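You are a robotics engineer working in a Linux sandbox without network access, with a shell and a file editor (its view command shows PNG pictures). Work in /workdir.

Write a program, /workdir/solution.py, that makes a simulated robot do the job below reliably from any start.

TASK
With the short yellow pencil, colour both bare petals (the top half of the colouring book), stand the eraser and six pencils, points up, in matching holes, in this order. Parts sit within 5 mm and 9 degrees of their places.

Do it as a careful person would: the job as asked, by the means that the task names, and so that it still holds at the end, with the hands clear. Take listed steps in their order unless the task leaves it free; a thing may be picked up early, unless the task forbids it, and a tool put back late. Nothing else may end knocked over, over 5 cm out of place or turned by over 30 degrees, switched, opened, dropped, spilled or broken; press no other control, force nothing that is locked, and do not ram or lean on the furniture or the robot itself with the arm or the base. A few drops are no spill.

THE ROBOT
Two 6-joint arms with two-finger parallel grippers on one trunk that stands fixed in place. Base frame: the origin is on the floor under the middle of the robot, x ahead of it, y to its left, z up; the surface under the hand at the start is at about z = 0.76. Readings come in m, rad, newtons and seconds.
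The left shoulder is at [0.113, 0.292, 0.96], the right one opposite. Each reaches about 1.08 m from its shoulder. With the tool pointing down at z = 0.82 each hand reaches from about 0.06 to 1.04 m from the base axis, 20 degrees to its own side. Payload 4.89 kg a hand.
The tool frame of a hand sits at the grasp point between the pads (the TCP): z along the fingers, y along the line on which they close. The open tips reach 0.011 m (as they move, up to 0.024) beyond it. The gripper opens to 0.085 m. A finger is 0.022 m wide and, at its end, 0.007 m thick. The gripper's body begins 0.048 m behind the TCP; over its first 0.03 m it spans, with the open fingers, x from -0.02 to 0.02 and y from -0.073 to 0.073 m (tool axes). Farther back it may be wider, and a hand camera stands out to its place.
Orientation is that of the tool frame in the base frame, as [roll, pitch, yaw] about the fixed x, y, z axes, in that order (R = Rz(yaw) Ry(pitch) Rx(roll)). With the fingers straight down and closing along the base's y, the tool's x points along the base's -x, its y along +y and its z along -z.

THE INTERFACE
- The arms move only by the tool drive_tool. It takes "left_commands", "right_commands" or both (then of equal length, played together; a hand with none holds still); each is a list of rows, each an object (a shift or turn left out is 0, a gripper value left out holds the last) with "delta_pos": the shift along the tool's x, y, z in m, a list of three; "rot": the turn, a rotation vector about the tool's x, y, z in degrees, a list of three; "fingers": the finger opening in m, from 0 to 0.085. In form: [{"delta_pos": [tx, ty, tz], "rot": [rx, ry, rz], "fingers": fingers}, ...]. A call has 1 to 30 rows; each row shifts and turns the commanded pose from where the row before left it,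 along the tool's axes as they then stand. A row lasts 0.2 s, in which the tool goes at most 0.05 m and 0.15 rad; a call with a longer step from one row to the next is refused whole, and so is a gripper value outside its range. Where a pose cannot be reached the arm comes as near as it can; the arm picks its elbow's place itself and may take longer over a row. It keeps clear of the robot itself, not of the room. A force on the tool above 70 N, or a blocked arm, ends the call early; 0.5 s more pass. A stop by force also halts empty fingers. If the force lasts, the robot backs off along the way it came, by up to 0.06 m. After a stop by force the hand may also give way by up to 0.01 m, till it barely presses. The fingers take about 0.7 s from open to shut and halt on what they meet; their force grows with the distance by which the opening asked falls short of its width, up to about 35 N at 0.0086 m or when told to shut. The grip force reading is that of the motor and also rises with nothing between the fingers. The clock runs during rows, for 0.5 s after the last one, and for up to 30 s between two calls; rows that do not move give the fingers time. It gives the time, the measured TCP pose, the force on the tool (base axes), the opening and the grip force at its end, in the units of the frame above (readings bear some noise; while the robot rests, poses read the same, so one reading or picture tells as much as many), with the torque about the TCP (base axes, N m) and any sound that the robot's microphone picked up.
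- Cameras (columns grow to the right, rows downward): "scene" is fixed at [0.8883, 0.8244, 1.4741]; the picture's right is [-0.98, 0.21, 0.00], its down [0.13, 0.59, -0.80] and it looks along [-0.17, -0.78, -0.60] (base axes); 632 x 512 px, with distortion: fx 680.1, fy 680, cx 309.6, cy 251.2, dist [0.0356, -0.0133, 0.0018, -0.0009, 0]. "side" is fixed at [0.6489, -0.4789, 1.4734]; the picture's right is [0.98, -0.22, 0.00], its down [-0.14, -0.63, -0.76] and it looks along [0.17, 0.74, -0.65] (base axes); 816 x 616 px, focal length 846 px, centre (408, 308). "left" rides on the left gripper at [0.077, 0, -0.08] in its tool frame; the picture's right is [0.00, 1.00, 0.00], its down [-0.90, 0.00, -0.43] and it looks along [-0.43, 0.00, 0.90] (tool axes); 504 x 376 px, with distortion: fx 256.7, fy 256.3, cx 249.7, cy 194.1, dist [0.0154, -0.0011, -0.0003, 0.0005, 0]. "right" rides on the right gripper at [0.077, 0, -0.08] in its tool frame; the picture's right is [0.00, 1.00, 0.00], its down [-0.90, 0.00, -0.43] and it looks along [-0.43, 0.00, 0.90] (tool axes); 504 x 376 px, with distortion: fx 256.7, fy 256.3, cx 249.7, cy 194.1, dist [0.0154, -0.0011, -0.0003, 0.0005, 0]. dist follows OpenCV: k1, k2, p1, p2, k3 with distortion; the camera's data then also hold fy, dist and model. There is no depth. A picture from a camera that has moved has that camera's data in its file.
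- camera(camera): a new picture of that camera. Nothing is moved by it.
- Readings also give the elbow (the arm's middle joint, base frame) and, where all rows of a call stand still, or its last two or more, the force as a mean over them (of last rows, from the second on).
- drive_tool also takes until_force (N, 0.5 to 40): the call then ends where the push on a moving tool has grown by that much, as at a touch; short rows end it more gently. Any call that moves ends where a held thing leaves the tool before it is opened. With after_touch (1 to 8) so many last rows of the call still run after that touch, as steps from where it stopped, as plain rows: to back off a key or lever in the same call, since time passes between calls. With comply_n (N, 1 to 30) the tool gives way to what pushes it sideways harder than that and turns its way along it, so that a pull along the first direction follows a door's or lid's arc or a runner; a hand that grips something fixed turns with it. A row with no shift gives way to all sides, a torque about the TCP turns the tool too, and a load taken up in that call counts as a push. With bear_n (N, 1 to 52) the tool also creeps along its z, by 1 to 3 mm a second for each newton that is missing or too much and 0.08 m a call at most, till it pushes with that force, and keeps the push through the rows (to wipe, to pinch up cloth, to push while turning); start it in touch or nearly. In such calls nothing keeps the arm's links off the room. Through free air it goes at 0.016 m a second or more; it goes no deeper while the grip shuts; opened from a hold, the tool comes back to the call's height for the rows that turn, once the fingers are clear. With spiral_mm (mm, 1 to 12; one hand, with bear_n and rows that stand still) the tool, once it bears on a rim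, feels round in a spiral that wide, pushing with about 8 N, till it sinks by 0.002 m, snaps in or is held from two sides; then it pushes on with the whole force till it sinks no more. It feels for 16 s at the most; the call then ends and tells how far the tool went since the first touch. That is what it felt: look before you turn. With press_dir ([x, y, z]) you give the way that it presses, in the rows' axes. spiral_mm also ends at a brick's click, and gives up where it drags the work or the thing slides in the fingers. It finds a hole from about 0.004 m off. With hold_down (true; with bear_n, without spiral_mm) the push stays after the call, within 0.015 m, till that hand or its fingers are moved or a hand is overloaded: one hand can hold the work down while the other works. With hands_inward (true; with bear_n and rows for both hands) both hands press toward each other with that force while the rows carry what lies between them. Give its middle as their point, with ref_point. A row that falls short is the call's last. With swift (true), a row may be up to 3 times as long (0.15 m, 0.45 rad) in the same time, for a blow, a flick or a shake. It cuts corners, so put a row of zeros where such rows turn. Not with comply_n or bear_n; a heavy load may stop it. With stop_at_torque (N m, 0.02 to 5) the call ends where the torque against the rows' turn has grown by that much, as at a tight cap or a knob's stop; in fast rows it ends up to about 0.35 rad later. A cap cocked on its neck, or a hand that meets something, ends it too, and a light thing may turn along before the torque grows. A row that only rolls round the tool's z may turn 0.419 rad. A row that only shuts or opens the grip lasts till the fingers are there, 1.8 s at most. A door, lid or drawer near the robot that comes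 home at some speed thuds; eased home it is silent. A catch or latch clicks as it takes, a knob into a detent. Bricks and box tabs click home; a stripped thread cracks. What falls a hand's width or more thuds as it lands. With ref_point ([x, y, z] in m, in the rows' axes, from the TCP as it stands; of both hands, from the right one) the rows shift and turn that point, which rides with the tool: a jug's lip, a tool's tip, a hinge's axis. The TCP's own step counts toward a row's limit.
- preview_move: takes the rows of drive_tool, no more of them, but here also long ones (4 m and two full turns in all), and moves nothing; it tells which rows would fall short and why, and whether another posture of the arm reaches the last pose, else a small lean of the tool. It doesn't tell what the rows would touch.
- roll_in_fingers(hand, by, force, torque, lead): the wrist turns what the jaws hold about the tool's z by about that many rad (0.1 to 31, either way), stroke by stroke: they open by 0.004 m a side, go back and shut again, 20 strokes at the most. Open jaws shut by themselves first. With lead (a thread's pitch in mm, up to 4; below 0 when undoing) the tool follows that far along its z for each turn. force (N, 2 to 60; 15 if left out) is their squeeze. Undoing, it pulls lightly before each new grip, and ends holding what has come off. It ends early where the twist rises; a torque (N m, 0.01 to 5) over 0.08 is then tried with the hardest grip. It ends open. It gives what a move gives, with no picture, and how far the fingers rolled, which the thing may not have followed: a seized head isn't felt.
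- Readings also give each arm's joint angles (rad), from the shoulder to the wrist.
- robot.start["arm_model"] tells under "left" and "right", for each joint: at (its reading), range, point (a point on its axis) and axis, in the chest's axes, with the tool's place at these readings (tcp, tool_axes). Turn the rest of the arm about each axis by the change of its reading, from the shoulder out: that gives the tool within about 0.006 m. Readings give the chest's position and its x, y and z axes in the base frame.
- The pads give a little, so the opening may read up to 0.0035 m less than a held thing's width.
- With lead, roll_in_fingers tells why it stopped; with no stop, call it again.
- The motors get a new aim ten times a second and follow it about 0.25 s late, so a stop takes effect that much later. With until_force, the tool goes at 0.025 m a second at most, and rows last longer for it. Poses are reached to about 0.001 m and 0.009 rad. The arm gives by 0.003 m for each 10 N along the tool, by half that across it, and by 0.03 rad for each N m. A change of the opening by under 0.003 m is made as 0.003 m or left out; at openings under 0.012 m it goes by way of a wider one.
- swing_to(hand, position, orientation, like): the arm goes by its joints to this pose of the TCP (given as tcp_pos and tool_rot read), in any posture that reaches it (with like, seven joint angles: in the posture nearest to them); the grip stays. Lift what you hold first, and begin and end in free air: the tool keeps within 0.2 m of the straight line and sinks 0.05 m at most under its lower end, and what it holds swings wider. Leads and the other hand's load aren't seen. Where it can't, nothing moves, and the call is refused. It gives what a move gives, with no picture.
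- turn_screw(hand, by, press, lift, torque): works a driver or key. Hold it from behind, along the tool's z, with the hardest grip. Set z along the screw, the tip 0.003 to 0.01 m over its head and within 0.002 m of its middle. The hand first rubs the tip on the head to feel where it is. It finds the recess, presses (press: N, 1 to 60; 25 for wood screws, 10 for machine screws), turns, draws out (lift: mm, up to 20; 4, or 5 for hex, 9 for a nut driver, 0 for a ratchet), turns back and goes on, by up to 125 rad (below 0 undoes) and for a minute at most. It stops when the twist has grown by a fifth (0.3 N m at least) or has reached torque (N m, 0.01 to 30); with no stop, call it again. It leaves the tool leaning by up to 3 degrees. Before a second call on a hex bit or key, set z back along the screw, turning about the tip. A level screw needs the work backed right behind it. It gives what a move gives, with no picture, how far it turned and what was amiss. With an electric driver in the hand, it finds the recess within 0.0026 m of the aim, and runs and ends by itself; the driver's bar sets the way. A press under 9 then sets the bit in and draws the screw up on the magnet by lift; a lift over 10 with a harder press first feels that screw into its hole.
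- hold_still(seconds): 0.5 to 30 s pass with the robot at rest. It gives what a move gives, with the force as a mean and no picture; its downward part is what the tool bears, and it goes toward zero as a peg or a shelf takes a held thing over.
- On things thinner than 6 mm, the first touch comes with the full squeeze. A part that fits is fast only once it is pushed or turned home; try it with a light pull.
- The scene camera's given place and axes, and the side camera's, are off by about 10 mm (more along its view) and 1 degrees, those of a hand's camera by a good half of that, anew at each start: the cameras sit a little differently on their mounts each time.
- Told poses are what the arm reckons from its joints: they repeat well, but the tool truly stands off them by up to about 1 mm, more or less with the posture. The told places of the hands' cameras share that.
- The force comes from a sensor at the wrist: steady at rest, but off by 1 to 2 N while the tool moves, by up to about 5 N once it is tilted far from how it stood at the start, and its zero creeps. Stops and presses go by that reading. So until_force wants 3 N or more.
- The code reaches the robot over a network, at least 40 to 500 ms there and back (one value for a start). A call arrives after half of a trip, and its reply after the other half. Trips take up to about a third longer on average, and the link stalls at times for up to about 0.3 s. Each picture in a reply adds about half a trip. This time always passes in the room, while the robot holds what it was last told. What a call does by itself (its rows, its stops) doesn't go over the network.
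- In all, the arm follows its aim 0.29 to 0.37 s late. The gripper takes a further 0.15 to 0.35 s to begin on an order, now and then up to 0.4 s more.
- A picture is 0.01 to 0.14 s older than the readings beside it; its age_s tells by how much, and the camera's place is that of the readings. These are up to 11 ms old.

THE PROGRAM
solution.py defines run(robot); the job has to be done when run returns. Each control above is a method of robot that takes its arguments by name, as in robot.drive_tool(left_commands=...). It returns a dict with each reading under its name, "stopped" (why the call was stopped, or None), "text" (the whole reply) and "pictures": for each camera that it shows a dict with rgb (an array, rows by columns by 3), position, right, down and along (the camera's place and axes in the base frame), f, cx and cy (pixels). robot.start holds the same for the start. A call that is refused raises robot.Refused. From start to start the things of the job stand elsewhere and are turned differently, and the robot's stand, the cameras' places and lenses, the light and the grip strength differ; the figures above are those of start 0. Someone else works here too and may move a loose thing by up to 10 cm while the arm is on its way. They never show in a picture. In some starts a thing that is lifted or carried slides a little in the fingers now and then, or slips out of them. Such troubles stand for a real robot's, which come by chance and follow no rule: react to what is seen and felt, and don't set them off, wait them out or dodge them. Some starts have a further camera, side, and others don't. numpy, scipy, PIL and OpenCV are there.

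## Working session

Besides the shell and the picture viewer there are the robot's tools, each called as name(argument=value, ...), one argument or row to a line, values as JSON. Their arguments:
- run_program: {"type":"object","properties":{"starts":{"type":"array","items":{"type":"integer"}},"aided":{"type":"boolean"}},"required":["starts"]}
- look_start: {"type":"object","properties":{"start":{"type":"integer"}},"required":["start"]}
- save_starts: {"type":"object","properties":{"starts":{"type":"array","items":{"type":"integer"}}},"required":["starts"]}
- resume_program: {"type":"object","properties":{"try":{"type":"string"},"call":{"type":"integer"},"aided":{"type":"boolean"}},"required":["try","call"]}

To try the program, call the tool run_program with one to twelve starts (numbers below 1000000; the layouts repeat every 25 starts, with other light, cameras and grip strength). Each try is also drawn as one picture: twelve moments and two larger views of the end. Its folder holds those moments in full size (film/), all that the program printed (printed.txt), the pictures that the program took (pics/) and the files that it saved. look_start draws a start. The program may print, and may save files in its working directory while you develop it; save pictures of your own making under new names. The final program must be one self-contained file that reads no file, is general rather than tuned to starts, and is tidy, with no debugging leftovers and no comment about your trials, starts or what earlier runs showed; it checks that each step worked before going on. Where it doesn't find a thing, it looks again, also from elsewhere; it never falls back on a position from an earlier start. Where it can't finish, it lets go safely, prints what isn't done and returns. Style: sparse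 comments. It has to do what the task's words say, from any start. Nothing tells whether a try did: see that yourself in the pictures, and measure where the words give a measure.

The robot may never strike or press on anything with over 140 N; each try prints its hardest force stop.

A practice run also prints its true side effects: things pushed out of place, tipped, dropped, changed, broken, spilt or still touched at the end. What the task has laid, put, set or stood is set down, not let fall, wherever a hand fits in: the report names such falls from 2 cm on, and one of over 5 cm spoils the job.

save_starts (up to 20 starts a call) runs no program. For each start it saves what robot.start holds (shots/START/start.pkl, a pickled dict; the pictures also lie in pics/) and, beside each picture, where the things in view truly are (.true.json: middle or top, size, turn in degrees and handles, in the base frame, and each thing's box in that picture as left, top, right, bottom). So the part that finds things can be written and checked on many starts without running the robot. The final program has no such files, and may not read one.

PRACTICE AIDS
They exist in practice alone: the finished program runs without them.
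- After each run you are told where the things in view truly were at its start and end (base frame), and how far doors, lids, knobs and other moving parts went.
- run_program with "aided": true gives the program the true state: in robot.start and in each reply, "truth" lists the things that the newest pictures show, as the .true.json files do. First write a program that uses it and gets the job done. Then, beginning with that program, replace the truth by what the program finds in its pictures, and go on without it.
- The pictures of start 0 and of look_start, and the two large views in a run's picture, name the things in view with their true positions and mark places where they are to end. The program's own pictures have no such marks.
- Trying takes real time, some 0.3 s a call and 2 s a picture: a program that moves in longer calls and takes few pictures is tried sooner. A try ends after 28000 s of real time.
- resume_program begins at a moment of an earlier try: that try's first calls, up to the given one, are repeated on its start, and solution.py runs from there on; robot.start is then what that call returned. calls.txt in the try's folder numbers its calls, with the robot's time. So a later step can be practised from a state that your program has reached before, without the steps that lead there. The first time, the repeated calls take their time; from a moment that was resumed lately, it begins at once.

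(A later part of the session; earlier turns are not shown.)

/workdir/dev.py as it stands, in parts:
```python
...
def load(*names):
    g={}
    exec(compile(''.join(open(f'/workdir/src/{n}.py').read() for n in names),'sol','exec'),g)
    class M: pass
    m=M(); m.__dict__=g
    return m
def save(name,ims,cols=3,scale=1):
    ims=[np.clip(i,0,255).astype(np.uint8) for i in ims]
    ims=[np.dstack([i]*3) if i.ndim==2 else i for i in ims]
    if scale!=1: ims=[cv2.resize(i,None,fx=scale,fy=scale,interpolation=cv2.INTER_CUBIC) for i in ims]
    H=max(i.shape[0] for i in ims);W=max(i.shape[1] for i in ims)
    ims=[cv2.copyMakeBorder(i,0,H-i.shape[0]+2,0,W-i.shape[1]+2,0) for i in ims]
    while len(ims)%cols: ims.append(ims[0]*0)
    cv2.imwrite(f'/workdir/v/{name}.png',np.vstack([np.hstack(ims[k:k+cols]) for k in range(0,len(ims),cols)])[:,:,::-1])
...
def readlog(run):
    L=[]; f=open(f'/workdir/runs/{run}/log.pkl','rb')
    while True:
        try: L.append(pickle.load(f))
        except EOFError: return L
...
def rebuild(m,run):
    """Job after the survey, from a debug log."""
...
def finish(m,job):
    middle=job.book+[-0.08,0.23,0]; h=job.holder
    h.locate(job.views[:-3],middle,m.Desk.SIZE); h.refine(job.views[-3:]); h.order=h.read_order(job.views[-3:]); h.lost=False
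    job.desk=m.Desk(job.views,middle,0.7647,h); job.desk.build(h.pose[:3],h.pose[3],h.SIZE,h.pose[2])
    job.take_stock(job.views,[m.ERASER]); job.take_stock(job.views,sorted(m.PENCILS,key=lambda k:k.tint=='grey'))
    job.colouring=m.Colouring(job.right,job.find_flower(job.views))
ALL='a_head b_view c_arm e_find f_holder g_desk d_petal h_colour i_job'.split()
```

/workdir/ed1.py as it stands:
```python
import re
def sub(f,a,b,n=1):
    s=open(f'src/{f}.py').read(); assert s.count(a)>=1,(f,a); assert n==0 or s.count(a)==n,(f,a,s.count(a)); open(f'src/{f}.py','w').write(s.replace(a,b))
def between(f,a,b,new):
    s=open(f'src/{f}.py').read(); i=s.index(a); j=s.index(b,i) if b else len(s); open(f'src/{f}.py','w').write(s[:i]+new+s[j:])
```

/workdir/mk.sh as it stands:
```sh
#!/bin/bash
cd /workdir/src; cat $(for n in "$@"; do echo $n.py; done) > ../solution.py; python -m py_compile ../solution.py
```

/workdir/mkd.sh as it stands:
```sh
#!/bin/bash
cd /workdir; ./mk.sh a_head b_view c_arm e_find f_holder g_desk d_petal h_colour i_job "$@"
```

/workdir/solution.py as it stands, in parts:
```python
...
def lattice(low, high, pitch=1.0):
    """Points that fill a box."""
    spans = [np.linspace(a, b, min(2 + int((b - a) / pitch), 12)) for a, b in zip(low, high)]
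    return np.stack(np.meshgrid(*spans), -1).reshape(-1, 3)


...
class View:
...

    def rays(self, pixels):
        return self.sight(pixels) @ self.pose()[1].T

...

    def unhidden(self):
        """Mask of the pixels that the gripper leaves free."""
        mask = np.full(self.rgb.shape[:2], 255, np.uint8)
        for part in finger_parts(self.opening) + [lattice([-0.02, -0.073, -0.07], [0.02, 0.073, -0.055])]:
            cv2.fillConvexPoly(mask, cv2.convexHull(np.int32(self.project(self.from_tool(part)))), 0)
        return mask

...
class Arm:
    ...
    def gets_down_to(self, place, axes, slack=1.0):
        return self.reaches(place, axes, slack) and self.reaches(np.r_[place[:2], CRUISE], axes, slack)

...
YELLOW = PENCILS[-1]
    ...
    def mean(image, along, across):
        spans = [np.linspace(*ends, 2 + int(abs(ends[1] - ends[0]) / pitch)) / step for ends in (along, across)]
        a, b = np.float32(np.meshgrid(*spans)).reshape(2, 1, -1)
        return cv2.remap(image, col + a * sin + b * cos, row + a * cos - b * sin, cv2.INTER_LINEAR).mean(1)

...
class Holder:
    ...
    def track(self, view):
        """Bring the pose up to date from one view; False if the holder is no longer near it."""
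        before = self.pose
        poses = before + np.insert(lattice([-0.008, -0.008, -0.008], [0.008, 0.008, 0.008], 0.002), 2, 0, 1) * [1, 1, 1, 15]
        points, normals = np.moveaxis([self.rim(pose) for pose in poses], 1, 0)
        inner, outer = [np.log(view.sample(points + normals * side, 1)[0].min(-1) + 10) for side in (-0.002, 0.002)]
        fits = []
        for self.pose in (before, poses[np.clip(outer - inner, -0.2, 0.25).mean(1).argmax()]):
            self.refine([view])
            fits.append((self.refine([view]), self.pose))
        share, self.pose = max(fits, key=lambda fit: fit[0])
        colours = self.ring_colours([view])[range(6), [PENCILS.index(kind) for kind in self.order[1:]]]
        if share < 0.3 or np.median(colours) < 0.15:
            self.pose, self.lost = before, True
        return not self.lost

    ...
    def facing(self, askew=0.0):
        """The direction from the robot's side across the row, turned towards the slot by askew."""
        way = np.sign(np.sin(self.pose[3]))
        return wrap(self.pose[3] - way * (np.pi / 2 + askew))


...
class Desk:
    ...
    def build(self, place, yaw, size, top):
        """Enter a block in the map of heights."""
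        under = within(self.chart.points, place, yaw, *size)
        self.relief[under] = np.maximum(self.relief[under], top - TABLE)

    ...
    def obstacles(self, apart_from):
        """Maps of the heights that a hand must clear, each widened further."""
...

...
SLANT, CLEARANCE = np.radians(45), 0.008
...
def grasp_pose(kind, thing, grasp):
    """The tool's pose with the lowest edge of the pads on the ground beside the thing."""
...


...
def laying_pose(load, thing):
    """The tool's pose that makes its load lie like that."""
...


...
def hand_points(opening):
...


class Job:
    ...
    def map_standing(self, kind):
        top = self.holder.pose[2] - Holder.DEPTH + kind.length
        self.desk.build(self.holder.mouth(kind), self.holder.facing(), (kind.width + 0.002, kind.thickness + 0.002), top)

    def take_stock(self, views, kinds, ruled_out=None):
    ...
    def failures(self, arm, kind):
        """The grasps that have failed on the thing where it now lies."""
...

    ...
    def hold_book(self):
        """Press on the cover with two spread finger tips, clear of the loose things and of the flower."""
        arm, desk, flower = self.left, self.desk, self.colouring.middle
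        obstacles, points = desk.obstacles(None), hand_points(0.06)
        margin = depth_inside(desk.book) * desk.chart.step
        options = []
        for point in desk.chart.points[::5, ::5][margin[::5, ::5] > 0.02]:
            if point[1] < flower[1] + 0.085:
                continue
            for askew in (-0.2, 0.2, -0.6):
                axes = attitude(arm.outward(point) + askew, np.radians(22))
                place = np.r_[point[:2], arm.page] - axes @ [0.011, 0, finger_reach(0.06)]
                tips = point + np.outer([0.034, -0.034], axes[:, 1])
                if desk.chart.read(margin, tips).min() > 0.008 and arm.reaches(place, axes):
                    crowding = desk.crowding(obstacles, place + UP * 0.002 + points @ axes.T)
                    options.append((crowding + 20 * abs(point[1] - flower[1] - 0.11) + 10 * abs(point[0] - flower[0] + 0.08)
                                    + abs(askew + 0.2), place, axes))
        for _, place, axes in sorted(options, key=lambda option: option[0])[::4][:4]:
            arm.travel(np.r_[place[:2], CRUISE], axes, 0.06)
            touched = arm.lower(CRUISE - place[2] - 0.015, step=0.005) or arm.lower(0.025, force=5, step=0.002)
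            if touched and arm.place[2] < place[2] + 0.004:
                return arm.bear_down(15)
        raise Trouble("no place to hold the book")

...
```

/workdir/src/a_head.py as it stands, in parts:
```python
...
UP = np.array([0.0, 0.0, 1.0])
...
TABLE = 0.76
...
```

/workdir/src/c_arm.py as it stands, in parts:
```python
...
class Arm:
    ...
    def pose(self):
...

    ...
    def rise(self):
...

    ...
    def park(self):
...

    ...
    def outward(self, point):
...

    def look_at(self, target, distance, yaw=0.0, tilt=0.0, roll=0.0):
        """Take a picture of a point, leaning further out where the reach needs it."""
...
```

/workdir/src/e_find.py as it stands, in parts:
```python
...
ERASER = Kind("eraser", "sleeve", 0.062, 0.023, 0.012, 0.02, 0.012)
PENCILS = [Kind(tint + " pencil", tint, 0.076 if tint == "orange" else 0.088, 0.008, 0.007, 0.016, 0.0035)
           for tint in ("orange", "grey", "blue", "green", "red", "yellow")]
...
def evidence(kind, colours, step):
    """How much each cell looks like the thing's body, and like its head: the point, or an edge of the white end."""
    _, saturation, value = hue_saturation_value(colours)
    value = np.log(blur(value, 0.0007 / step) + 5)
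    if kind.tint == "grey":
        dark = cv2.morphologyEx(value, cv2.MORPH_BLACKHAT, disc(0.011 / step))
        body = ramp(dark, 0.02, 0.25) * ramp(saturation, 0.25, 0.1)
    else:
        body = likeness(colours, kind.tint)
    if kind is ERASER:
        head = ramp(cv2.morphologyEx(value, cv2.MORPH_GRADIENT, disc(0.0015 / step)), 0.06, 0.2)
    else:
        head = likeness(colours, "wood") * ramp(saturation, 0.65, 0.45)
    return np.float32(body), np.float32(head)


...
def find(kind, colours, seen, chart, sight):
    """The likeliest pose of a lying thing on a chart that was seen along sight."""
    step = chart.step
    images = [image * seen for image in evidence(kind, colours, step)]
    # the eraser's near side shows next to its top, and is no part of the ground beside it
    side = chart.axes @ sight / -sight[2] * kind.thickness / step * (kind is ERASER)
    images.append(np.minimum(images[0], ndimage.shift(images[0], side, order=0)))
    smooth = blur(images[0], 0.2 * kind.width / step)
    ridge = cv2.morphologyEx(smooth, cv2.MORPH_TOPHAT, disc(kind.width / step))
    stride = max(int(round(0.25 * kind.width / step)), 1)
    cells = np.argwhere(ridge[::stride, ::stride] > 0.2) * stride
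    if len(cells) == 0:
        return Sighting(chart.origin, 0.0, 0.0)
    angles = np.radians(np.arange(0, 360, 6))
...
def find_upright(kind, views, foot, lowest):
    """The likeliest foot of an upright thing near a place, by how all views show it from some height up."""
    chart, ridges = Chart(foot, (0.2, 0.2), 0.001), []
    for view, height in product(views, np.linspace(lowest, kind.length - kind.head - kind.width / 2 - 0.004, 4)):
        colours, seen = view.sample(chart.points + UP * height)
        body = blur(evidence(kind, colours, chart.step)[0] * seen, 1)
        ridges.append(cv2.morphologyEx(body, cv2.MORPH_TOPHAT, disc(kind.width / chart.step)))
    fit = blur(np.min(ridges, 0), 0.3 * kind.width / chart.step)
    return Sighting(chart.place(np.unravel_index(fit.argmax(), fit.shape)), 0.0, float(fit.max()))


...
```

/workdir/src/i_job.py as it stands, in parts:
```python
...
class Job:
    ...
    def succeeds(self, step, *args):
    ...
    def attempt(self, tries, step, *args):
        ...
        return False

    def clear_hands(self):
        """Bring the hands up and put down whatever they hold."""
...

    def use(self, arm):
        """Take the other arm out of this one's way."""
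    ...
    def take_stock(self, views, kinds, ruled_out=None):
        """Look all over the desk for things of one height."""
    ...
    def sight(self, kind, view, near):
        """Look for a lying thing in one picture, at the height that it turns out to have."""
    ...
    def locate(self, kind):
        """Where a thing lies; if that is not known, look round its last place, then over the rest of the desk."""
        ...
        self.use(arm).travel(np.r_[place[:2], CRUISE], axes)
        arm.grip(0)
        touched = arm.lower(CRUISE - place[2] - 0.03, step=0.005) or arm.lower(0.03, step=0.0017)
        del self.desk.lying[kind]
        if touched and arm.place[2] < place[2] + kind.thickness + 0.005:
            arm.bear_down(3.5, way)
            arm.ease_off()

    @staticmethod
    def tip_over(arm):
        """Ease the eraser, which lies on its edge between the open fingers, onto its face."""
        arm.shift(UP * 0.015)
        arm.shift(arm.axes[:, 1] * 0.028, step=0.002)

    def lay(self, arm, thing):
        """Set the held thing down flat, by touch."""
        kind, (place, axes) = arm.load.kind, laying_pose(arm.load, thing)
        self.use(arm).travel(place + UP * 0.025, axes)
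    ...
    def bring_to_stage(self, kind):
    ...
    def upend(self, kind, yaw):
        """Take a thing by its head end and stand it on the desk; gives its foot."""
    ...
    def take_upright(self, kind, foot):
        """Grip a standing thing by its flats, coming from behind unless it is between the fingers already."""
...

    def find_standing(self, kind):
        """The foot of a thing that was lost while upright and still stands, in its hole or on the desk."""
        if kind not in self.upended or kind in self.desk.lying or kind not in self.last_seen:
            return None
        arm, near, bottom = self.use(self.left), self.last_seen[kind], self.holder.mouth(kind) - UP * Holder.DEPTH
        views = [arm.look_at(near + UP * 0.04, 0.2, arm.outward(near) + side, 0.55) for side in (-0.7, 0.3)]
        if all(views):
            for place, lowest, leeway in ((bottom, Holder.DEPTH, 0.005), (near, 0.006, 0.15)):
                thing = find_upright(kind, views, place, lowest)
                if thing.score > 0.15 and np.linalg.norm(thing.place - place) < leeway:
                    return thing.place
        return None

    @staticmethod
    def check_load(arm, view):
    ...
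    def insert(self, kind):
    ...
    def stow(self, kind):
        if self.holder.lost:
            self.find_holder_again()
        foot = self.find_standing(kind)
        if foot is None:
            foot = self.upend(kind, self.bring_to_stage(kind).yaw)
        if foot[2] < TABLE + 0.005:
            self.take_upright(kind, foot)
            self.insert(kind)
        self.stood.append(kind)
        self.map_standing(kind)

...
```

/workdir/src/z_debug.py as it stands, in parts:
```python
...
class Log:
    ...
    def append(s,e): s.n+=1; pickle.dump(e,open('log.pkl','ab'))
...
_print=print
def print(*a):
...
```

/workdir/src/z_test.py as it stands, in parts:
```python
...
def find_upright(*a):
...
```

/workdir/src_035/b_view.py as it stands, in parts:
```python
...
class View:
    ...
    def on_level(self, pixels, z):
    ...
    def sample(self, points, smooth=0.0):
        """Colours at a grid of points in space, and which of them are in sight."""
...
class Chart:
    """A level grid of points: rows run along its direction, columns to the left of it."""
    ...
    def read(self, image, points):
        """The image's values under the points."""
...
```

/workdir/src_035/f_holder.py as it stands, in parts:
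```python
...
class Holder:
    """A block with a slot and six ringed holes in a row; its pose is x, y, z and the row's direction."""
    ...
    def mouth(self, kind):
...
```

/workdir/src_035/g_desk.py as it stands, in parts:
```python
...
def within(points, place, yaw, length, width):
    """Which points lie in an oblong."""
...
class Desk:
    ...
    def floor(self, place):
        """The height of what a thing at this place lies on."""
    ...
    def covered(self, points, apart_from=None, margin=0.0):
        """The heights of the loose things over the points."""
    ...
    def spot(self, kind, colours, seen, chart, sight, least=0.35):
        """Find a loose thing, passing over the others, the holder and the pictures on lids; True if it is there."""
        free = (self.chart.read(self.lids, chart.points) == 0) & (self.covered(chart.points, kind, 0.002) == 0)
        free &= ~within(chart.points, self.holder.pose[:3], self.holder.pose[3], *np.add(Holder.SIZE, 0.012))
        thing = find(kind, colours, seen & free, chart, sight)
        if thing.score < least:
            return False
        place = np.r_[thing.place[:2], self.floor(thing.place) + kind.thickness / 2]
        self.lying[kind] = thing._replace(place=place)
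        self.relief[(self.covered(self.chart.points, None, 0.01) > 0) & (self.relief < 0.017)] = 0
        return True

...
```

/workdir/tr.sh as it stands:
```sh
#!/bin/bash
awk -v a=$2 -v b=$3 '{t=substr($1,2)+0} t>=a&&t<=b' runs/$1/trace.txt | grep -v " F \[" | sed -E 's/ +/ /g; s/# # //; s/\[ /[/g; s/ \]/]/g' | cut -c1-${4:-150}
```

```bash
cd /workdir && ./tr.sh 037_start100 455 575 150 | grep -vE "best_grasp|choose_stage" | head -32; cat > t52.py <<'EOF'
from dev import *
ims=[]
for run,a,b in (('037_start100',470,510),('037_start56',400,420)):
    L=readlog(run)
    V=[(k,e) for k,e in enumerate(L) if e[0]=='view' and a<e[7]<b]
    print(run,[(k,e[2][:14],round(e[7])) for k,e in V])
    ims+=[e[3]['rgb'][40:300,100:400] for k,e in V if not e[2].startswith('find_st')][:4]
save('a',ims,4)
EOF
python t52.py
```

```text
t457 feel left [-0. -0. -0.02] 9 0.0008 -> True at [1.0026 0.1203 0.8678] F[-1.4 -1.4 -0.3] w0.0105 butt [1.0118 0.1202 0.8014] PROBE [-0.7 -1.7 3.2]
t458 PRINT stow: the eraser did not go into its hole
t459 > lay left ([0.5938 0.3078 0.766],0.5782,1.0000)
t469 feel left [-0. -0. -0.1001] 7 0.0050 -> False at [0.6248 0.3275 0.7981] F[1.4 0.1 2.5] w0.0105 butt [0.5693 0.2911 0.7892]
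t472 feel left [-0. -0. -0.035] 3.5000 0.0020 -> True at [0.6247 0.3275 0.7844] F[1.3 -0.2 3.5] w0.0105 butt [0.5693 0.2909 0.7755]
t474 feel left [-0. -0. -0.0115] 10 0.0015 -> True at [0.6247 0.3275 0.7844] F[1.6 0.4 3.5] w0.0105 butt [0.5692 0.2911 0.7755]
t475 grip left 0.0215 -> 0.0216 at [0.6247 0.3275 0.7843] F[1.4 0.4 3.] w0.0216
t477 > find_standing sleeve
t477 > upend sleeve 0.5782
t477 > pick left sleeve . 0.8500
t484 feel left [-0. -0. -0.05] 7 0.0050 -> False at [0.6181 0.3236 0.85] F[1.1 0. 3.1] w0.0853
t484 spot sleeve [-0.0258 -0.0102 -0.1869] -> False ([0.5938 0.3078 0.766],0.5782,1.0000)
t484 PRINT stow: the eraser was not there
t486 > find_standing sleeve
t496 find_upright sleeve [1.0125 0.1219 0.7702] 0.0280 -> ([0.9815 0.0219 0.7702],0.0000,0.0000) 
t496 find_upright sleeve [0.5938 0.3078 0.766] 0.0060 -> ([0.5768 0.3068 0.766],0.0000,0.1032) 
t500 spot sleeve [0.114 -0.0248 -0.2439] -> True ([0.5954 0.3067 0.766],0.6210,0.5246)
t500 spot sleeve [0.1156 -0.0259 -0.2439] -> True ([0.5977 0.304 0.766],0.4139,0.4593)
t500 > upend sleeve 0.5782
t500 > pick left sleeve . 0.8500
t507 feel left [-0. -0. -0.05] 7 0.0050 -> False at [0.6231 0.3155 0.8506] F[1.2 -0.2 2.4] w0.0853
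t507 spot sleeve [-0.0256 -0.0059 -0.1875] -> False ([0.5977 0.304 0.766],0.4139,0.4593)
t507 PRINT stow: the eraser was not there
t510 > pick left grey .
t513 spot grey [0.0201 0.0708 -0.2081] -> True ([0.6656 0.2066 0.7635],-1.9587,0.7386)
t513 spot grey [0.0213 0.0704 -0.2081] -> True ([0.6657 0.2065 0.7635],-1.9537,0.7769)
t520 feel left [-0. -0. -0.0857] 3.5000 0.0050 -> False at [0.6672 0.2075 0.8144] F[-0.1 -0.4 0.5] w0.0165
t525 feel left [-0. -0. -0.04] 3.5000 0.0017 -> True at [0.6671 0.2075 0.7846] F[0.4 -0.8 1.6] w0.0165
t527 grip left 0 -> 0.0081 at [0.6671 0.2075 0.7847] F[0.5 -0.6 1.3] w0.0081
t528 > lay left ([0.5938 0.3078 0.7635],-0.3817,1.0000)
t538 feel left [-0. -0. -0.0907] 7 0.0050 -> False at [0.5949 0.3089 0.8087] F[0.3 -0.5 0.8] w0.0073 butt [0.5541 0.3254 0.7879]
t540 feel left [-0. -0. -0.035] 3.5000 0.0020 -> True at [0.595 0.3088 0.807] F[-0.2 -0.5 1.6] w0.0073 butt [0.5542 0.3253 0.7862]
037_start100 [(43, 'upend sleeve/p', 484), (44, 'find_standing ', 491), (45, 'find_standing ', 496), (46, '', 500), (47, 'upend sleeve/p', 507)]
037_start56 [(45, 'upend sleeve/p', 412), (46, 'find_standing ', 418)]
```

View /workdir/v/a.png

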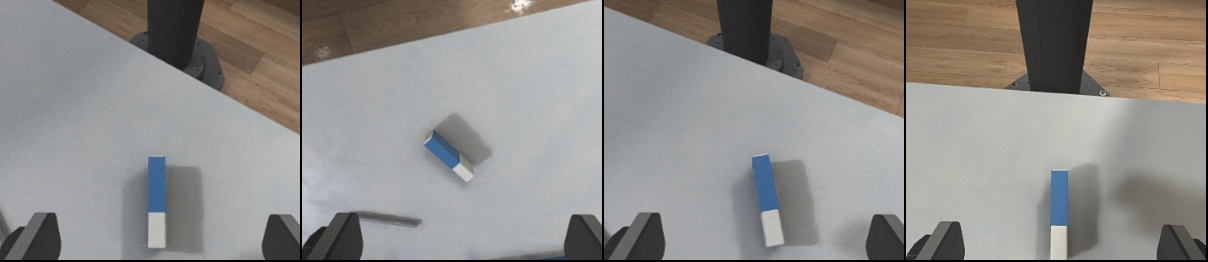

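```bash
cd /workdir && cat > ed62.py <<'EOF'
from ed1 import *
sub('e_find','''PENCILS = [''','''ON_EDGE = ERASER._replace(width=ERASER.thickness, thickness=ERASER.width, face=ERASER.width)
PENCILS = [''')
sub('e_find','if kind is ERASER:','if kind not in PENCILS:',2)
sub('e_find','step * (kind is ERASER)','step * (kind not in PENCILS)')
sub('e_find','''    chart, ridges = Chart(foot, (0.2, 0.2), 0.001), []
    for view, height in product(views, np.linspace(lowest, kind.length - kind.head - kind.width / 2 - 0.004, 4)):
''','''    chart, ridges = Chart(foot, (0.2, 0.2), 0.001), []
    highest = max(kind.length - kind.head - 0.6 * kind.width - 0.006, lowest)
    for view, height in product(views, np.linspace(lowest, highest, 4)):
''')
sub('g_desk','''        if thing.score < least:
            return False
''','''        if thing.score < least and kind is ERASER:
            thing = find(ON_EDGE, colours, seen & free, chart, sight)
            thing = thing._replace(place=thing.place + sight / sight[2] * (ON_EDGE.face - kind.face))
        if thing.score < least:
            return False
''')
between('i_job','    def find_standing(self','    @staticmethod\n    def check_load','''    def find_standing(self, kind):
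        """The foot of a thing that was lost while upright and still stands, in its hole or on the desk."""
        arm, near = self.left, self.last_seen.get(kind)
        if kind not in self.upended or kind in self.desk.lying or near is None or arm.load:
            return None
        near, bottom = np.r_[near[:2], self.desk.floor(near)], self.holder.mouth(kind) - UP * Holder.DEPTH
        views = [self.use(arm).look_at(near + UP * 0.04, 0.2, arm.outward(near) + side, 0.55) for side in (-0.78, 0.78)]
        for place, lowest, leeway in ((bottom, Holder.DEPTH, 0.006), (near, 0.006, 0.15)) if all(views) else ():
            thing = find_upright(kind, views, place, lowest)
            if thing.score > 0.15 and np.linalg.norm(thing.place - place) < leeway:
                return thing.place
        return None

''')
sub('i_job','''        if foot is None:
            foot = self.upend(kind, self.bring_to_stage(kind).yaw)
        if foot[2] < TABLE + 0.005:
            self.take_upright(kind, foot)
            self.insert(kind)
''','''        if foot is None or np.linalg.norm((foot - self.holder.mouth(kind))[:2]) > 0.006:
            if foot is None or not self.succeeds(self.take_upright, kind, foot):
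                self.take_upright(kind, self.upend(kind, self.bring_to_stage(kind).yaw))
            self.insert(kind)
''')
EOF
python ed62.py && cat > t53.py <<'EOF'
from dev import *
m=load(*ALL)
for run,ks,true in (('037_start100',(43,46,47),(0.593,0.307,34)),('037_start56',(45,),(0.491,0.048,4))):
    job=rebuild(m,run); finish(m,job)
    for k in ks:
        v=job.view(k); near=np.r_[true[:2],0.766]
        ch=m.Chart([*near[:2],0.772],(0.14,0.14),0.00055); c,s=v.sample(ch.points); sight=near-v.pose()[0]
        a,b=[m.find(kd,c,s,ch,sight) for kd in (m.ERASER,m.ON_EDGE)]
        ok=job.sight(m.ERASER,v,near); t=job.desk.lying.get(m.ERASER)
        print(run,k,'flat %.2f edge %.2f'%(a.score,b.score),ok,t and (np.round(1000*(t.place-near)[:2],1),round(np.degrees(t.yaw))),true[2])
    # does the on-edge model fire on anything else?
    job.desk.lying.pop(m.ERASER,None); job.take_stock(job.views,[m.ERASER]); e=job.desk.lying[m.ERASER]
    for masked in (1,0):
        best=[]
        for v in job.views:
            p=v.on_level(np.array([250.,190.]),0.772); ch=m.Chart(p,(0.3,0.3),0.00095); c,s=v.sample(ch.points)
            free=(job.desk.chart.read(job.desk.lids,ch.points)==0)&~m.within(ch.points,e.place,e.yaw,0.1,0.07)&~m.within(ch.points,job.holder.pose[:3],job.holder.pose[3],*np.add(m.Holder.SIZE,0.012))
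            if masked: free&=job.desk.covered(ch.points,None,0.002)==0
            t=m.find(m.ON_EDGE,c,s&free,ch,p-v.pose()[0]); best.append((round(t.score,2),tuple(t.place[:2].round(2))))
        print('masked',masked,sorted(best)[-4:])
EOF
python t53.py 2>&1 | sed 's/np.float64//g'
```

```text
Traceback (most recent call last):
  File "/workdir/t53.py", line 4, in <module>
    job=rebuild(m,run); finish(m,job)
  File "/workdir/dev.py", line 75, in rebuild
    else: D=pickle.load(open(f'/workdir/runs/{run}/log.pkl','rb')); L=D['log']
                                                                      ~^^^^^^^
TypeError: tuple indices must be integers or slices, not str
```

```bash
cd /workdir && for s in 56 84 100; do cp runs/035_start$s/end.pkl runs/037_start$s/; done; python t53.py 2>&1 | sed 's/np.float64//g'
```

```text
037_start100 43 flat 0.26 edge 1.04 True (array([-0.6, -1.4]), 32) 34
037_start100 46 flat 0.53 edge 1.02 True (array([2.1, 0.1]), 36) 34
037_start100 47 flat 0.29 edge 1.07 True (array([-0.5, -0.7]), 32) 34
masked 1 [(0.14, ((0.87), (0.32))), (0.19, ((0.85), (0.31))), (0.2, ((0.86), (0.46))), (0.32, ((0.86), (0.33)))]
masked 0 [(0.17, ((0.83), (0.21))), (0.19, ((0.85), (0.31))), (0.2, ((0.86), (0.46))), (0.32, ((0.86), (0.33)))]
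037_start56 45 flat 0.35 edge 1.04 True (array([-2.9, -0. ]), 3) 4
masked 1 [(0.19, ((0.67), (0.13))), (0.26, ((0.67), (0.11))), (0.33, ((0.75), (0.25))), (0.37, ((0.75), (0.11)))]
masked 0 [(0.23, ((0.67), (0.11))), (0.27, ((0.67), (0.11))), (0.33, ((0.75), (0.25))), (0.37, ((0.75), (0.11)))]
```

```bash
cd /workdir && cat > ed63.py <<'EOF'
from ed1 import *
sub('g_desk','''        if thing.score < least and kind is ERASER:
            thing = find(ON_EDGE, colours, seen & free, chart, sight)
            thing = thing._replace(place=thing.place + sight / sight[2] * (ON_EDGE.face - kind.face))
        if thing.score < least:
            return False
''','''        if thing.score < least and kind is ERASER:
            thing, least = find(ON_EDGE, colours, seen & free, chart, sight), 0.55
            thing = thing._replace(place=thing.place + sight / sight[2] * (ON_EDGE.face - kind.face))
        if thing.score < least:
            return False
''')
EOF
python ed63.py; cat > src/z_test.py <<'EOF'
def run(robot):
    job = JOB[0] = Job(robot)
    job.attempt(3, job.survey)
    P={k.tint:k for k in PENCILS}
    def stand(kind):
        return job.upend(kind,job.bring_to_stage(kind).yaw)
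    def edge():
        job.take_upright(ERASER,stand(ERASER)); job.clear_hands()
    def lose():
        job.locate(ERASER); job.desk.lying.pop(ERASER); _print('on edge ->',job.find_standing(ERASER),SC[-2:])
    job.attempt(4,edge); job.attempt(1,lose)
    for kind in (ERASER,P['grey']):
        def leave():
            foot=stand(kind); job.left.rise()
            job.last_seen[kind]=foot+[0.02,-0.03,0]; f=job.find_standing(kind)
            _print(kind.tint,'standing ->',None if f is None else np.round(1000*(f-foot),1),SC[-2:])
        job.attempt(6,leave)
        job.attempt(6,job.stow,kind)
        if kind in job.stood:
            job.stood.remove(kind); f=job.find_standing(kind); job.stood.append(kind)
            _print(kind.tint,'hole ->',None if f is None else np.round(1000*(f-job.holder.mouth(kind)),1),SC[-1:])
    job.left.park()
SC=[]; _fu=find_upright
def find_upright(*a):
    r=_fu(*a); SC.append(round(r.score,2)); return r
EOF
./mkd.sh z_debug z_test
```

```text
(no output)
```

run_program(
  starts=[56,84,100],
)

```text
start 56: the program ran to its end; ended at 547 s after 296 calls; force stops 0; side effects: none; picture: runs/038_start56/film.png
truly, at the start (base frame, m): short yellow pencil middle [0.682, -0.059, 0.763], turned 137.0 degrees; top half of the colouring book middle [0.796, -0.231, 0.764], turned to -0.0 degrees (shut 0.0, open 178.0); white eraser middle [0.835, -0.032, 0.766], turned -75.0 degrees; short red pencil middle [0.801, 0.049, 0.763], turned 179.0 degrees; short green pencil middle [0.587, -0.145, 0.763], turned -115.0 degrees; short blue pencil middle [0.7, 0.063, 0.763], turned 143.0 degrees; short grey pencil middle [0.592, -0.056, 0.763], turned 150.0 degrees; worn orange pencil middle [0.753, -0.017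, 0.763], turned -177.0 degrees; rubber stamp middle [0.71, 0.39, 0.798], turned -82.0 degrees; pencil tin lid middle [0.723, 0.19, 0.778], turned to -0.0 degrees (shut 0.0, open 112.0); blue pencil tin middle [0.725, 0.19, 0.768], turned -90.0 degrees; pearl hair pin middle [0.782, -0.361, 0.763], turned -90.0 degrees; red fabric rose middle [0.832, -0.389, 0.783], turned -90.0 degrees; colouring book middle [0.794, -0.214, 0.761], turned -90.0 degrees; sharpener switch middle [0.742, -0.572, 0.87], slid to 0.0 (shut 0.0, open 0.016); white fabric blossom middle [0.792, -0.431, 0.769], turned -90.0 degrees
truly, at the end (base frame, m): short yellow pencil middle [0.682, -0.059, 0.763], turned 137.0 degrees; top half of the colouring book middle [0.796, -0.231, 0.764], turned to -0.0 degrees (shut 0.0, open 178.0); white eraser middle [0.913, -0.077, 0.801], turned -74.0 degrees; short red pencil middle [0.801, 0.049, 0.763], turned 179.0 degrees; short green pencil middle [0.587, -0.145, 0.763], turned -115.0 degrees; short blue pencil middle [0.7, 0.063, 0.763], turned 143.0 degrees; short grey pencil middle [0.912, -0.034, 0.814], turned 175.0 degrees; worn orange pencil middle [0.753, -0.017, 0.763], turned -177.0 degrees; sharpener switch middle [0.742, -0.572, 0.87], slid to 0.0 (shut 0.0, open 0.016); electric pencil sharpener middle [0.715, -0.58, 0.812], turned -90.0 degrees; shavings drawer middle [0.697, -0.58, 0.784], slid to 0.0 (shut 0.0, open 0.042); pearl hair pin middle [0.693, -0.452, 0.763], turned -20.0 degrees; rubber stamp middle [0.71, 0.39, 0.798], turned -82.0 degrees; pearl hair pin middle [0.782, -0.361, 0.763], turned -90.0 degrees
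truly, parts that move: top half of the colouring book turns from 0 (shut) to 178 (open) degrees: -0 at the start, -0 to -0 on the way, -0 at the end; pencil tin lid turns from 0 (shut) to 112 (open) degrees: -0 at the start, -0 to -0 on the way, -0 at the end; sharpener switch slides from 0 (shut) to 16 (open) mm: 0 at the start, 0 to 0 on the way, 0 at the end; shavings drawer slides from 0 (shut) to 42 (open) mm: 0 at the start, 0 to 0 on the way, 0 at the end
on edge -> [0.4862 0.0484 0.76  ] [0.0, 0.52]
t232 PRINT leave: missed the eraser
t259 PRINT leave: the eraser slipped from the fingers
sleeve standing -> [-2.   3.   0.7] [0.02, 0.47]
sleeve hole -> [  1.  -1. -28.] [0.5]
grey standing -> [-1.   0.  -0.5] [0.01, 0.62]
grey hole -> [  1.  -0. -28.] [0.33]

start 84: the program ran to its end; ended at 541 s after 273 calls; force stops 0; side effects: none; picture: runs/038_start84/film.png
truly, at the start (base frame, m): short yellow pencil middle [0.793, -0.041, 0.768], turned 4.0 degrees; top half of the colouring book middle [0.896, -0.081, 0.764], turned to -0.0 degrees (shut 0.0, open 178.0); white eraser middle [0.876, 0.117, 0.766], turned -149.0 degrees; short red pencil middle [0.72, 0.138, 0.763], turned -63.0 degrees; short green pencil middle [0.729, 0.256, 0.763], turned 101.0 degrees; short blue pencil middle [0.743, 0.008, 0.765], turned 33.0 degrees; short grey pencil middle [0.871, 0.202, 0.763], turned -6.0 degrees; worn orange pencil middle [0.823, 0.063, 0.763], turned 0.0 degrees; pencil tin lid middle [0.823, 0.34, 0.778], turned to -0.0 degrees (shut 0.0, open 112.0); blue pencil tin middle [0.825, 0.34, 0.768], turned -90.0 degrees; rubber stamp middle [0.81, 0.54, 0.798], turned -82.0 degrees; pearl hair pin middle [0.793, -0.302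, 0.763], turned -20.0 degrees; pearl hair pin middle [0.882, -0.211, 0.763], turned -90.0 degrees; sharpener switch middle [0.842, -0.422, 0.87], slid to 0.0 (shut 0.0, open 0.016); pencil shaving middle [0.976, 0.265, 0.767], turned 120.0 degrees; pencil shaving middle [0.985, 0.284, 0.767], turned 50.0 degrees
truly, at the end (base frame, m): short yellow pencil middle [0.793, -0.041, 0.768], turned 4.0 degrees; top half of the colouring book middle [0.896, -0.081, 0.764], turned to -0.0 degrees (shut 0.0, open 178.0); white eraser middle [1.013, 0.073, 0.801], turned -74.0 degrees; short red pencil middle [0.72, 0.138, 0.763], turned -63.0 degrees; short green pencil middle [0.729, 0.256, 0.763], turned 101.0 degrees; short blue pencil middle [0.743, 0.008, 0.765], turned 33.0 degrees; short grey pencil middle [1.012, 0.115, 0.814], turned -124.0 degrees; worn orange pencil middle [0.823, 0.063, 0.763], turned 0.0 degrees; rubber stamp middle [0.81, 0.54, 0.798], turned -82.0 degrees; shavings drawer middle [0.797, -0.43, 0.784], slid to 0.0 (shut 0.0, open 0.042); electric pencil sharpener middle [0.815, -0.43, 0.812], turned -90.0 degrees; sharpener switch middle [0.842, -0.422, 0.87], slid to 0.0 (shut 0.0, open 0.016)
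truly, parts that move: top half of the colouring book turns from 0 (shut) to 178 (open) degrees: -0 at the start, -0 to -0 on the way, -0 at the end; pencil tin lid turns from 0 (shut) to 112 (open) degrees: -0 at the start, -0 to -0 on the way, -0 at the end; sharpener switch slides from 0 (shut) to 16 (open) mm: 0 at the start, 0 to 0 on the way, 0 at the end; shavings drawer slides from 0 (shut) to 42 (open) mm: 0 at the start, 0 to 0 on the way, 0 at the end
on edge -> [0.6287 0.0725 0.76  ] [0.0, 0.53]
t252 PRINT leave: missed the eraser
sleeve standing -> [-3.   2.  -0.3] [0.0, 0.49]
sleeve hole -> [  1.   0. -28.] [0.56]
grey standing -> [ 0. -1. -1.] [0.01, 0.64]
grey hole -> [  0.  -1. -28.] [0.27]

start 100: the program ran to its end; ended at 613 s after 265 calls; force stops 0; side effects: none; picture: runs/038_start100/film.png
truly, at the start (base frame, m): short yellow pencil middle [0.868, 0.254, 0.763], turned 178.0 degrees; top half of the colouring book middle [0.896, -0.031, 0.764], turned to -0.0 degrees (shut 0.0, open 178.0); white eraser middle [0.926, 0.187, 0.766], turned -119.0 degrees; short red pencil middle [0.775, 0.155, 0.763], turned -15.0 degrees; short green pencil middle [0.906, 0.133, 0.763], turned -179.0 degrees; short blue pencil middle [0.835, 0.212, 0.763], turned -6.0 degrees; short grey pencil middle [0.665, 0.207, 0.763], turned -112.0 degrees; worn orange pencil middle [0.733, 0.116, 0.763], turned 4.0 degrees; pencil tin lid middle [0.823, 0.39, 0.778], turned to -0.0 degrees (shut 0.0, open 112.0); blue pencil tin middle [0.825, 0.39, 0.768], turned -90.0 degrees; rubber stamp middle [0.81, 0.59, 0.798], turned -82.0 degrees; pearl hair pin middle [0.793, -0.252, 0.763], turned -20.0 degrees; pearl hair pin middle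 [0.882, -0.161, 0.763], turned -90.0 degrees; colouring book middle [0.894, -0.014, 0.761], turned -90.0 degrees
truly, at the end (base frame, m): short yellow pencil middle [0.868, 0.254, 0.763], turned 178.0 degrees; top half of the colouring book middle [0.896, -0.031, 0.764], turned to -0.0 degrees (shut 0.0, open 178.0); white eraser middle [1.014, 0.122, 0.801], turned -73.0 degrees; short red pencil middle [0.775, 0.155, 0.763], turned -15.0 degrees; short green pencil middle [0.906, 0.133, 0.763], turned -179.0 degrees; short blue pencil middle [0.835, 0.212, 0.763], turned -6.0 degrees; short grey pencil middle [1.013, 0.166, 0.814], turned -65.0 degrees; worn orange pencil middle [0.733, 0.116, 0.763], turned 4.0 degrees; rubber stamp middle [0.81, 0.59, 0.798], turned -82.0 degrees
truly, parts that move: top half of the colouring book turns from 0 (shut) to 178 (open) degrees: -0 at the start, -0 to -0 on the way, -0 at the end; pencil tin lid turns from 0 (shut) to 112 (open) degrees: -0 at the start, -0 to -0 on the way, -0 at the end; sharpener switch slides from 0 (shut) to 16 (open) mm: 0 at the start, 0 to 0 on the way, 0 at the end; shavings drawer slides from 0 (shut) to 42 (open) mm: 0 at the start, 0 to 0 on the way, 0 at the end
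on edge -> [0.5948 0.3078 0.76  ] [0.0, 0.37]
t293 PRINT leave: missed the eraser
sleeve standing -> [-1.  1. -1.] [0.0, 0.47]
sleeve hole -> [  2.  -1. -28.] [0.5]
grey standing -> [-1. -1. -1.] [0.0, 0.73]
grey hole -> [  0.   1. -28.] [0.26]
```

```bash
cd /workdir && ./mkd.sh && awk 'length>120{print FILENAME":"FNR": "$0}' src/{a_head,b_view,c_arm,e_find,f_holder,g_desk,d_petal,h_colour,i_job}.py; python -m pyflakes solution.py 2>&1 | head; python - <<'EOF'
import ast,re,collections
s=open('solution.py').read(); t=ast.parse(s)
words=collections.Counter(re.findall(r'[A-Za-z_]\w*',s))
names=set()
for n in ast.walk(t):
    if isinstance(n,(ast.FunctionDef,ast.ClassDef)): names.add(n.name)
    if isinstance(n,ast.Name) and isinstance(n.ctx,ast.Store): names.add(n.id)
    if isinstance(n,ast.Attribute) and isinstance(n.ctx,ast.Store): names.add(n.attr)
    if isinstance(n,ast.alias): names.add(n.asname or n.name)
print('once:',[n for n in names if words[n]<2])
for f in ast.walk(t):
    if isinstance(f,ast.FunctionDef):
        st={n.id for n in ast.walk(f) if isinstance(n,ast.Name) and isinstance(n.ctx,ast.Store)}|{a.arg for a in f.args.args}
        ld={n.id for n in ast.walk(f) if isinstance(n,ast.Name) and isinstance(n.ctx,ast.Load)}
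        if st-ld-{'_','self'}: print(f.name,st-ld-{'_','self'})
at={n.attr for n in ast.walk(t) if isinstance(n,ast.Attribute) and isinstance(n.ctx,ast.Store)}-{n.attr for n in ast.walk(t) if isinstance(n,ast.Attribute) and isinstance(n.ctx,ast.Load)}
print('attrs never read',at)
EOF
```

```text
src/e_find.py:73:         return fit ** 2 * (0.3 + 0.6 * np.maximum(edges - mean(head, (neck + 0.005, -butt - 0.005), (-0.006, 0.006)), 0))
src/f_holder.py:89:         poses = before + np.insert(lattice([-0.008, -0.008, -0.008], [0.008, 0.008, 0.008], 0.002), 2, 0, 1) * [1, 1, 1, 15]
src/i_job.py:195:         self.desk.build(self.holder.mouth(kind), self.holder.facing(), (kind.width + 0.002, kind.thickness + 0.002), top)
src/i_job.py:331:             if (tilt == 0 or angle % 180 == 0) and arm.gets_down_to(place, axes) and arm.gets_down_to(place + way, axes):
src/i_job.py:334:                 options.append((cost + 3 * tilt + 8 * self.failures(None, kind).count(angle), arm, angle, place, axes, way))
src/i_job.py:371:                 if taker.gets_down_to(*grasp_pose(kind, thing, grasp), 2) and arm.gets_down_to(*laying_pose(arm.load, thing), 2):
src/i_job.py:398:                     options.append((crowding + 20 * abs(point[1] - flower[1] - 0.11) + 10 * abs(point[0] - flower[0] + 0.08)
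src/i_job.py:412:         crowding = self.desk.crowding(self.desk.obstacles(YELLOW), place + hand_points(YELLOW.width + CLEARANCE) @ axes.T)
python3.13: No module named pyflakes
once: ['on_level']
attrs never read set()
```

```bash
cd /workdir && cat > ed64.py <<'EOF'
from ed1 import *
between('b_view','    def rays(self, pixels):','    def unhidden(','')
sub('e_find','''        return fit ** 2 * (0.3 + 0.6 * np.maximum(edges - mean(head, (neck + 0.005, -butt - 0.005), (-0.006, 0.006)), 0))
''','''        inside = mean(head, (neck + 0.005, -butt - 0.005), (-0.006, 0.006))
        return fit ** 2 * (0.3 + 0.6 * np.maximum(edges - inside, 0))
''')
sub('f_holder','''        before = self.pose
        poses = before + np.insert(lattice([-0.008, -0.008, -0.008], [0.008, 0.008, 0.008], 0.002), 2, 0, 1) * [1, 1, 1, 15]
''','''        before, changes = self.pose, lattice([-0.008] * 3, [0.008] * 3, 0.002)
        poses = before + np.insert(changes, 2, 0, 1) * [1, 1, 1, 15]
''')
sub('i_job','''        top = self.holder.pose[2] - Holder.DEPTH + kind.length
        self.desk.build(self.holder.mouth(kind), self.holder.facing(), (kind.width + 0.002, kind.thickness + 0.002), top)
''','''        mouth, size = self.holder.mouth(kind), (kind.width + 0.002, kind.thickness + 0.002)
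        self.desk.build(mouth, self.holder.facing(), size, mouth[2] - Holder.DEPTH + kind.length)
''')
sub('i_job','''            if (tilt == 0 or angle % 180 == 0) and arm.gets_down_to(place, axes) and arm.gets_down_to(place + way, axes):
''','''            if (tilt == 0 or angle % 180 == 0) and all(arm.gets_down_to(end, axes) for end in (place, place + way)):
''')
sub('i_job','''                options.append((cost + 3 * tilt + 8 * self.failures(None, kind).count(angle), arm, angle, place, axes, way))
''','''                cost += 3 * tilt + 8 * self.failures(None, kind).count(angle)
                options.append((cost, arm, angle, place, axes, way))
''')
sub('i_job','''                if taker.gets_down_to(*grasp_pose(kind, thing, grasp), 2) and arm.gets_down_to(*laying_pose(arm.load, thing), 2):
''','''                if (taker.gets_down_to(*grasp_pose(kind, thing, grasp), 2)
                        and arm.gets_down_to(*laying_pose(arm.load, thing), 2)):
''')
sub('i_job','''                    crowding = desk.crowding(obstacles, place + UP * 0.002 + points @ axes.T)
                    options.append((crowding + 20 * abs(point[1] - flower[1] - 0.11) + 10 * abs(point[0] - flower[0] + 0.08)
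                                    + abs(askew + 0.2), place, axes))
''','''                    cost = desk.crowding(obstacles, place + UP * 0.002 + points @ axes.T)
                    cost += abs(point - flower - [-0.08, 0.11, 0]) @ [10, 20, 0] + abs(askew + 0.2)
                    options.append((cost, place, axes))
''')
sub('i_job','''        crowding = self.desk.crowding(self.desk.obstacles(YELLOW), place + hand_points(YELLOW.width + CLEARANCE) @ axes.T)
''','''        points = place + hand_points(YELLOW.width + CLEARANCE) @ axes.T
        crowding = self.desk.crowding(self.desk.obstacles(YELLOW), points)
''')
EOF
python ed64.py && ./mkd.sh && awk 'length>120' solution.py | wc -l; grep -n "\.rays(" solution.py; grep -nE "^\s*#" solution.py; wc -l solution.py; cp solution.py final_v1.py; python -c "import solution"
```

```text
0
92:# ---------------------------------------------------------------- cameras
290:# ---------------------------------------------------------------- arms
442:                # only a stop within the rows takes the push back by itself
499:# ---------------------------------------------------------------- pencils and eraser
501:# head is the length of the point or the white end; face is the height at which the outline is sought
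511:# hue and its spread in degrees, and the saturations between which the tint begins to count
579:    # the eraser's near side shows next to its top, and is no part of the ground beside it
653:# ---------------------------------------------------------------- the holder
777:# ---------------------------------------------------------------- the desk
893:# ---------------------------------------------------------------- the drawing
1058:        # a new grip leaves the sideways error as it was, since the jaws centre the pencil
1077:# ---------------------------------------------------------------- the job
1087:# distance, and yaw, tilt and roll in degrees, of the views round the book
1090:# aims of the views over the desk, from the book
1191:    # looking
1314:    # moving lying things
1457:    # colouring
1510:    # standing things in the holder
1693 solution.py
```

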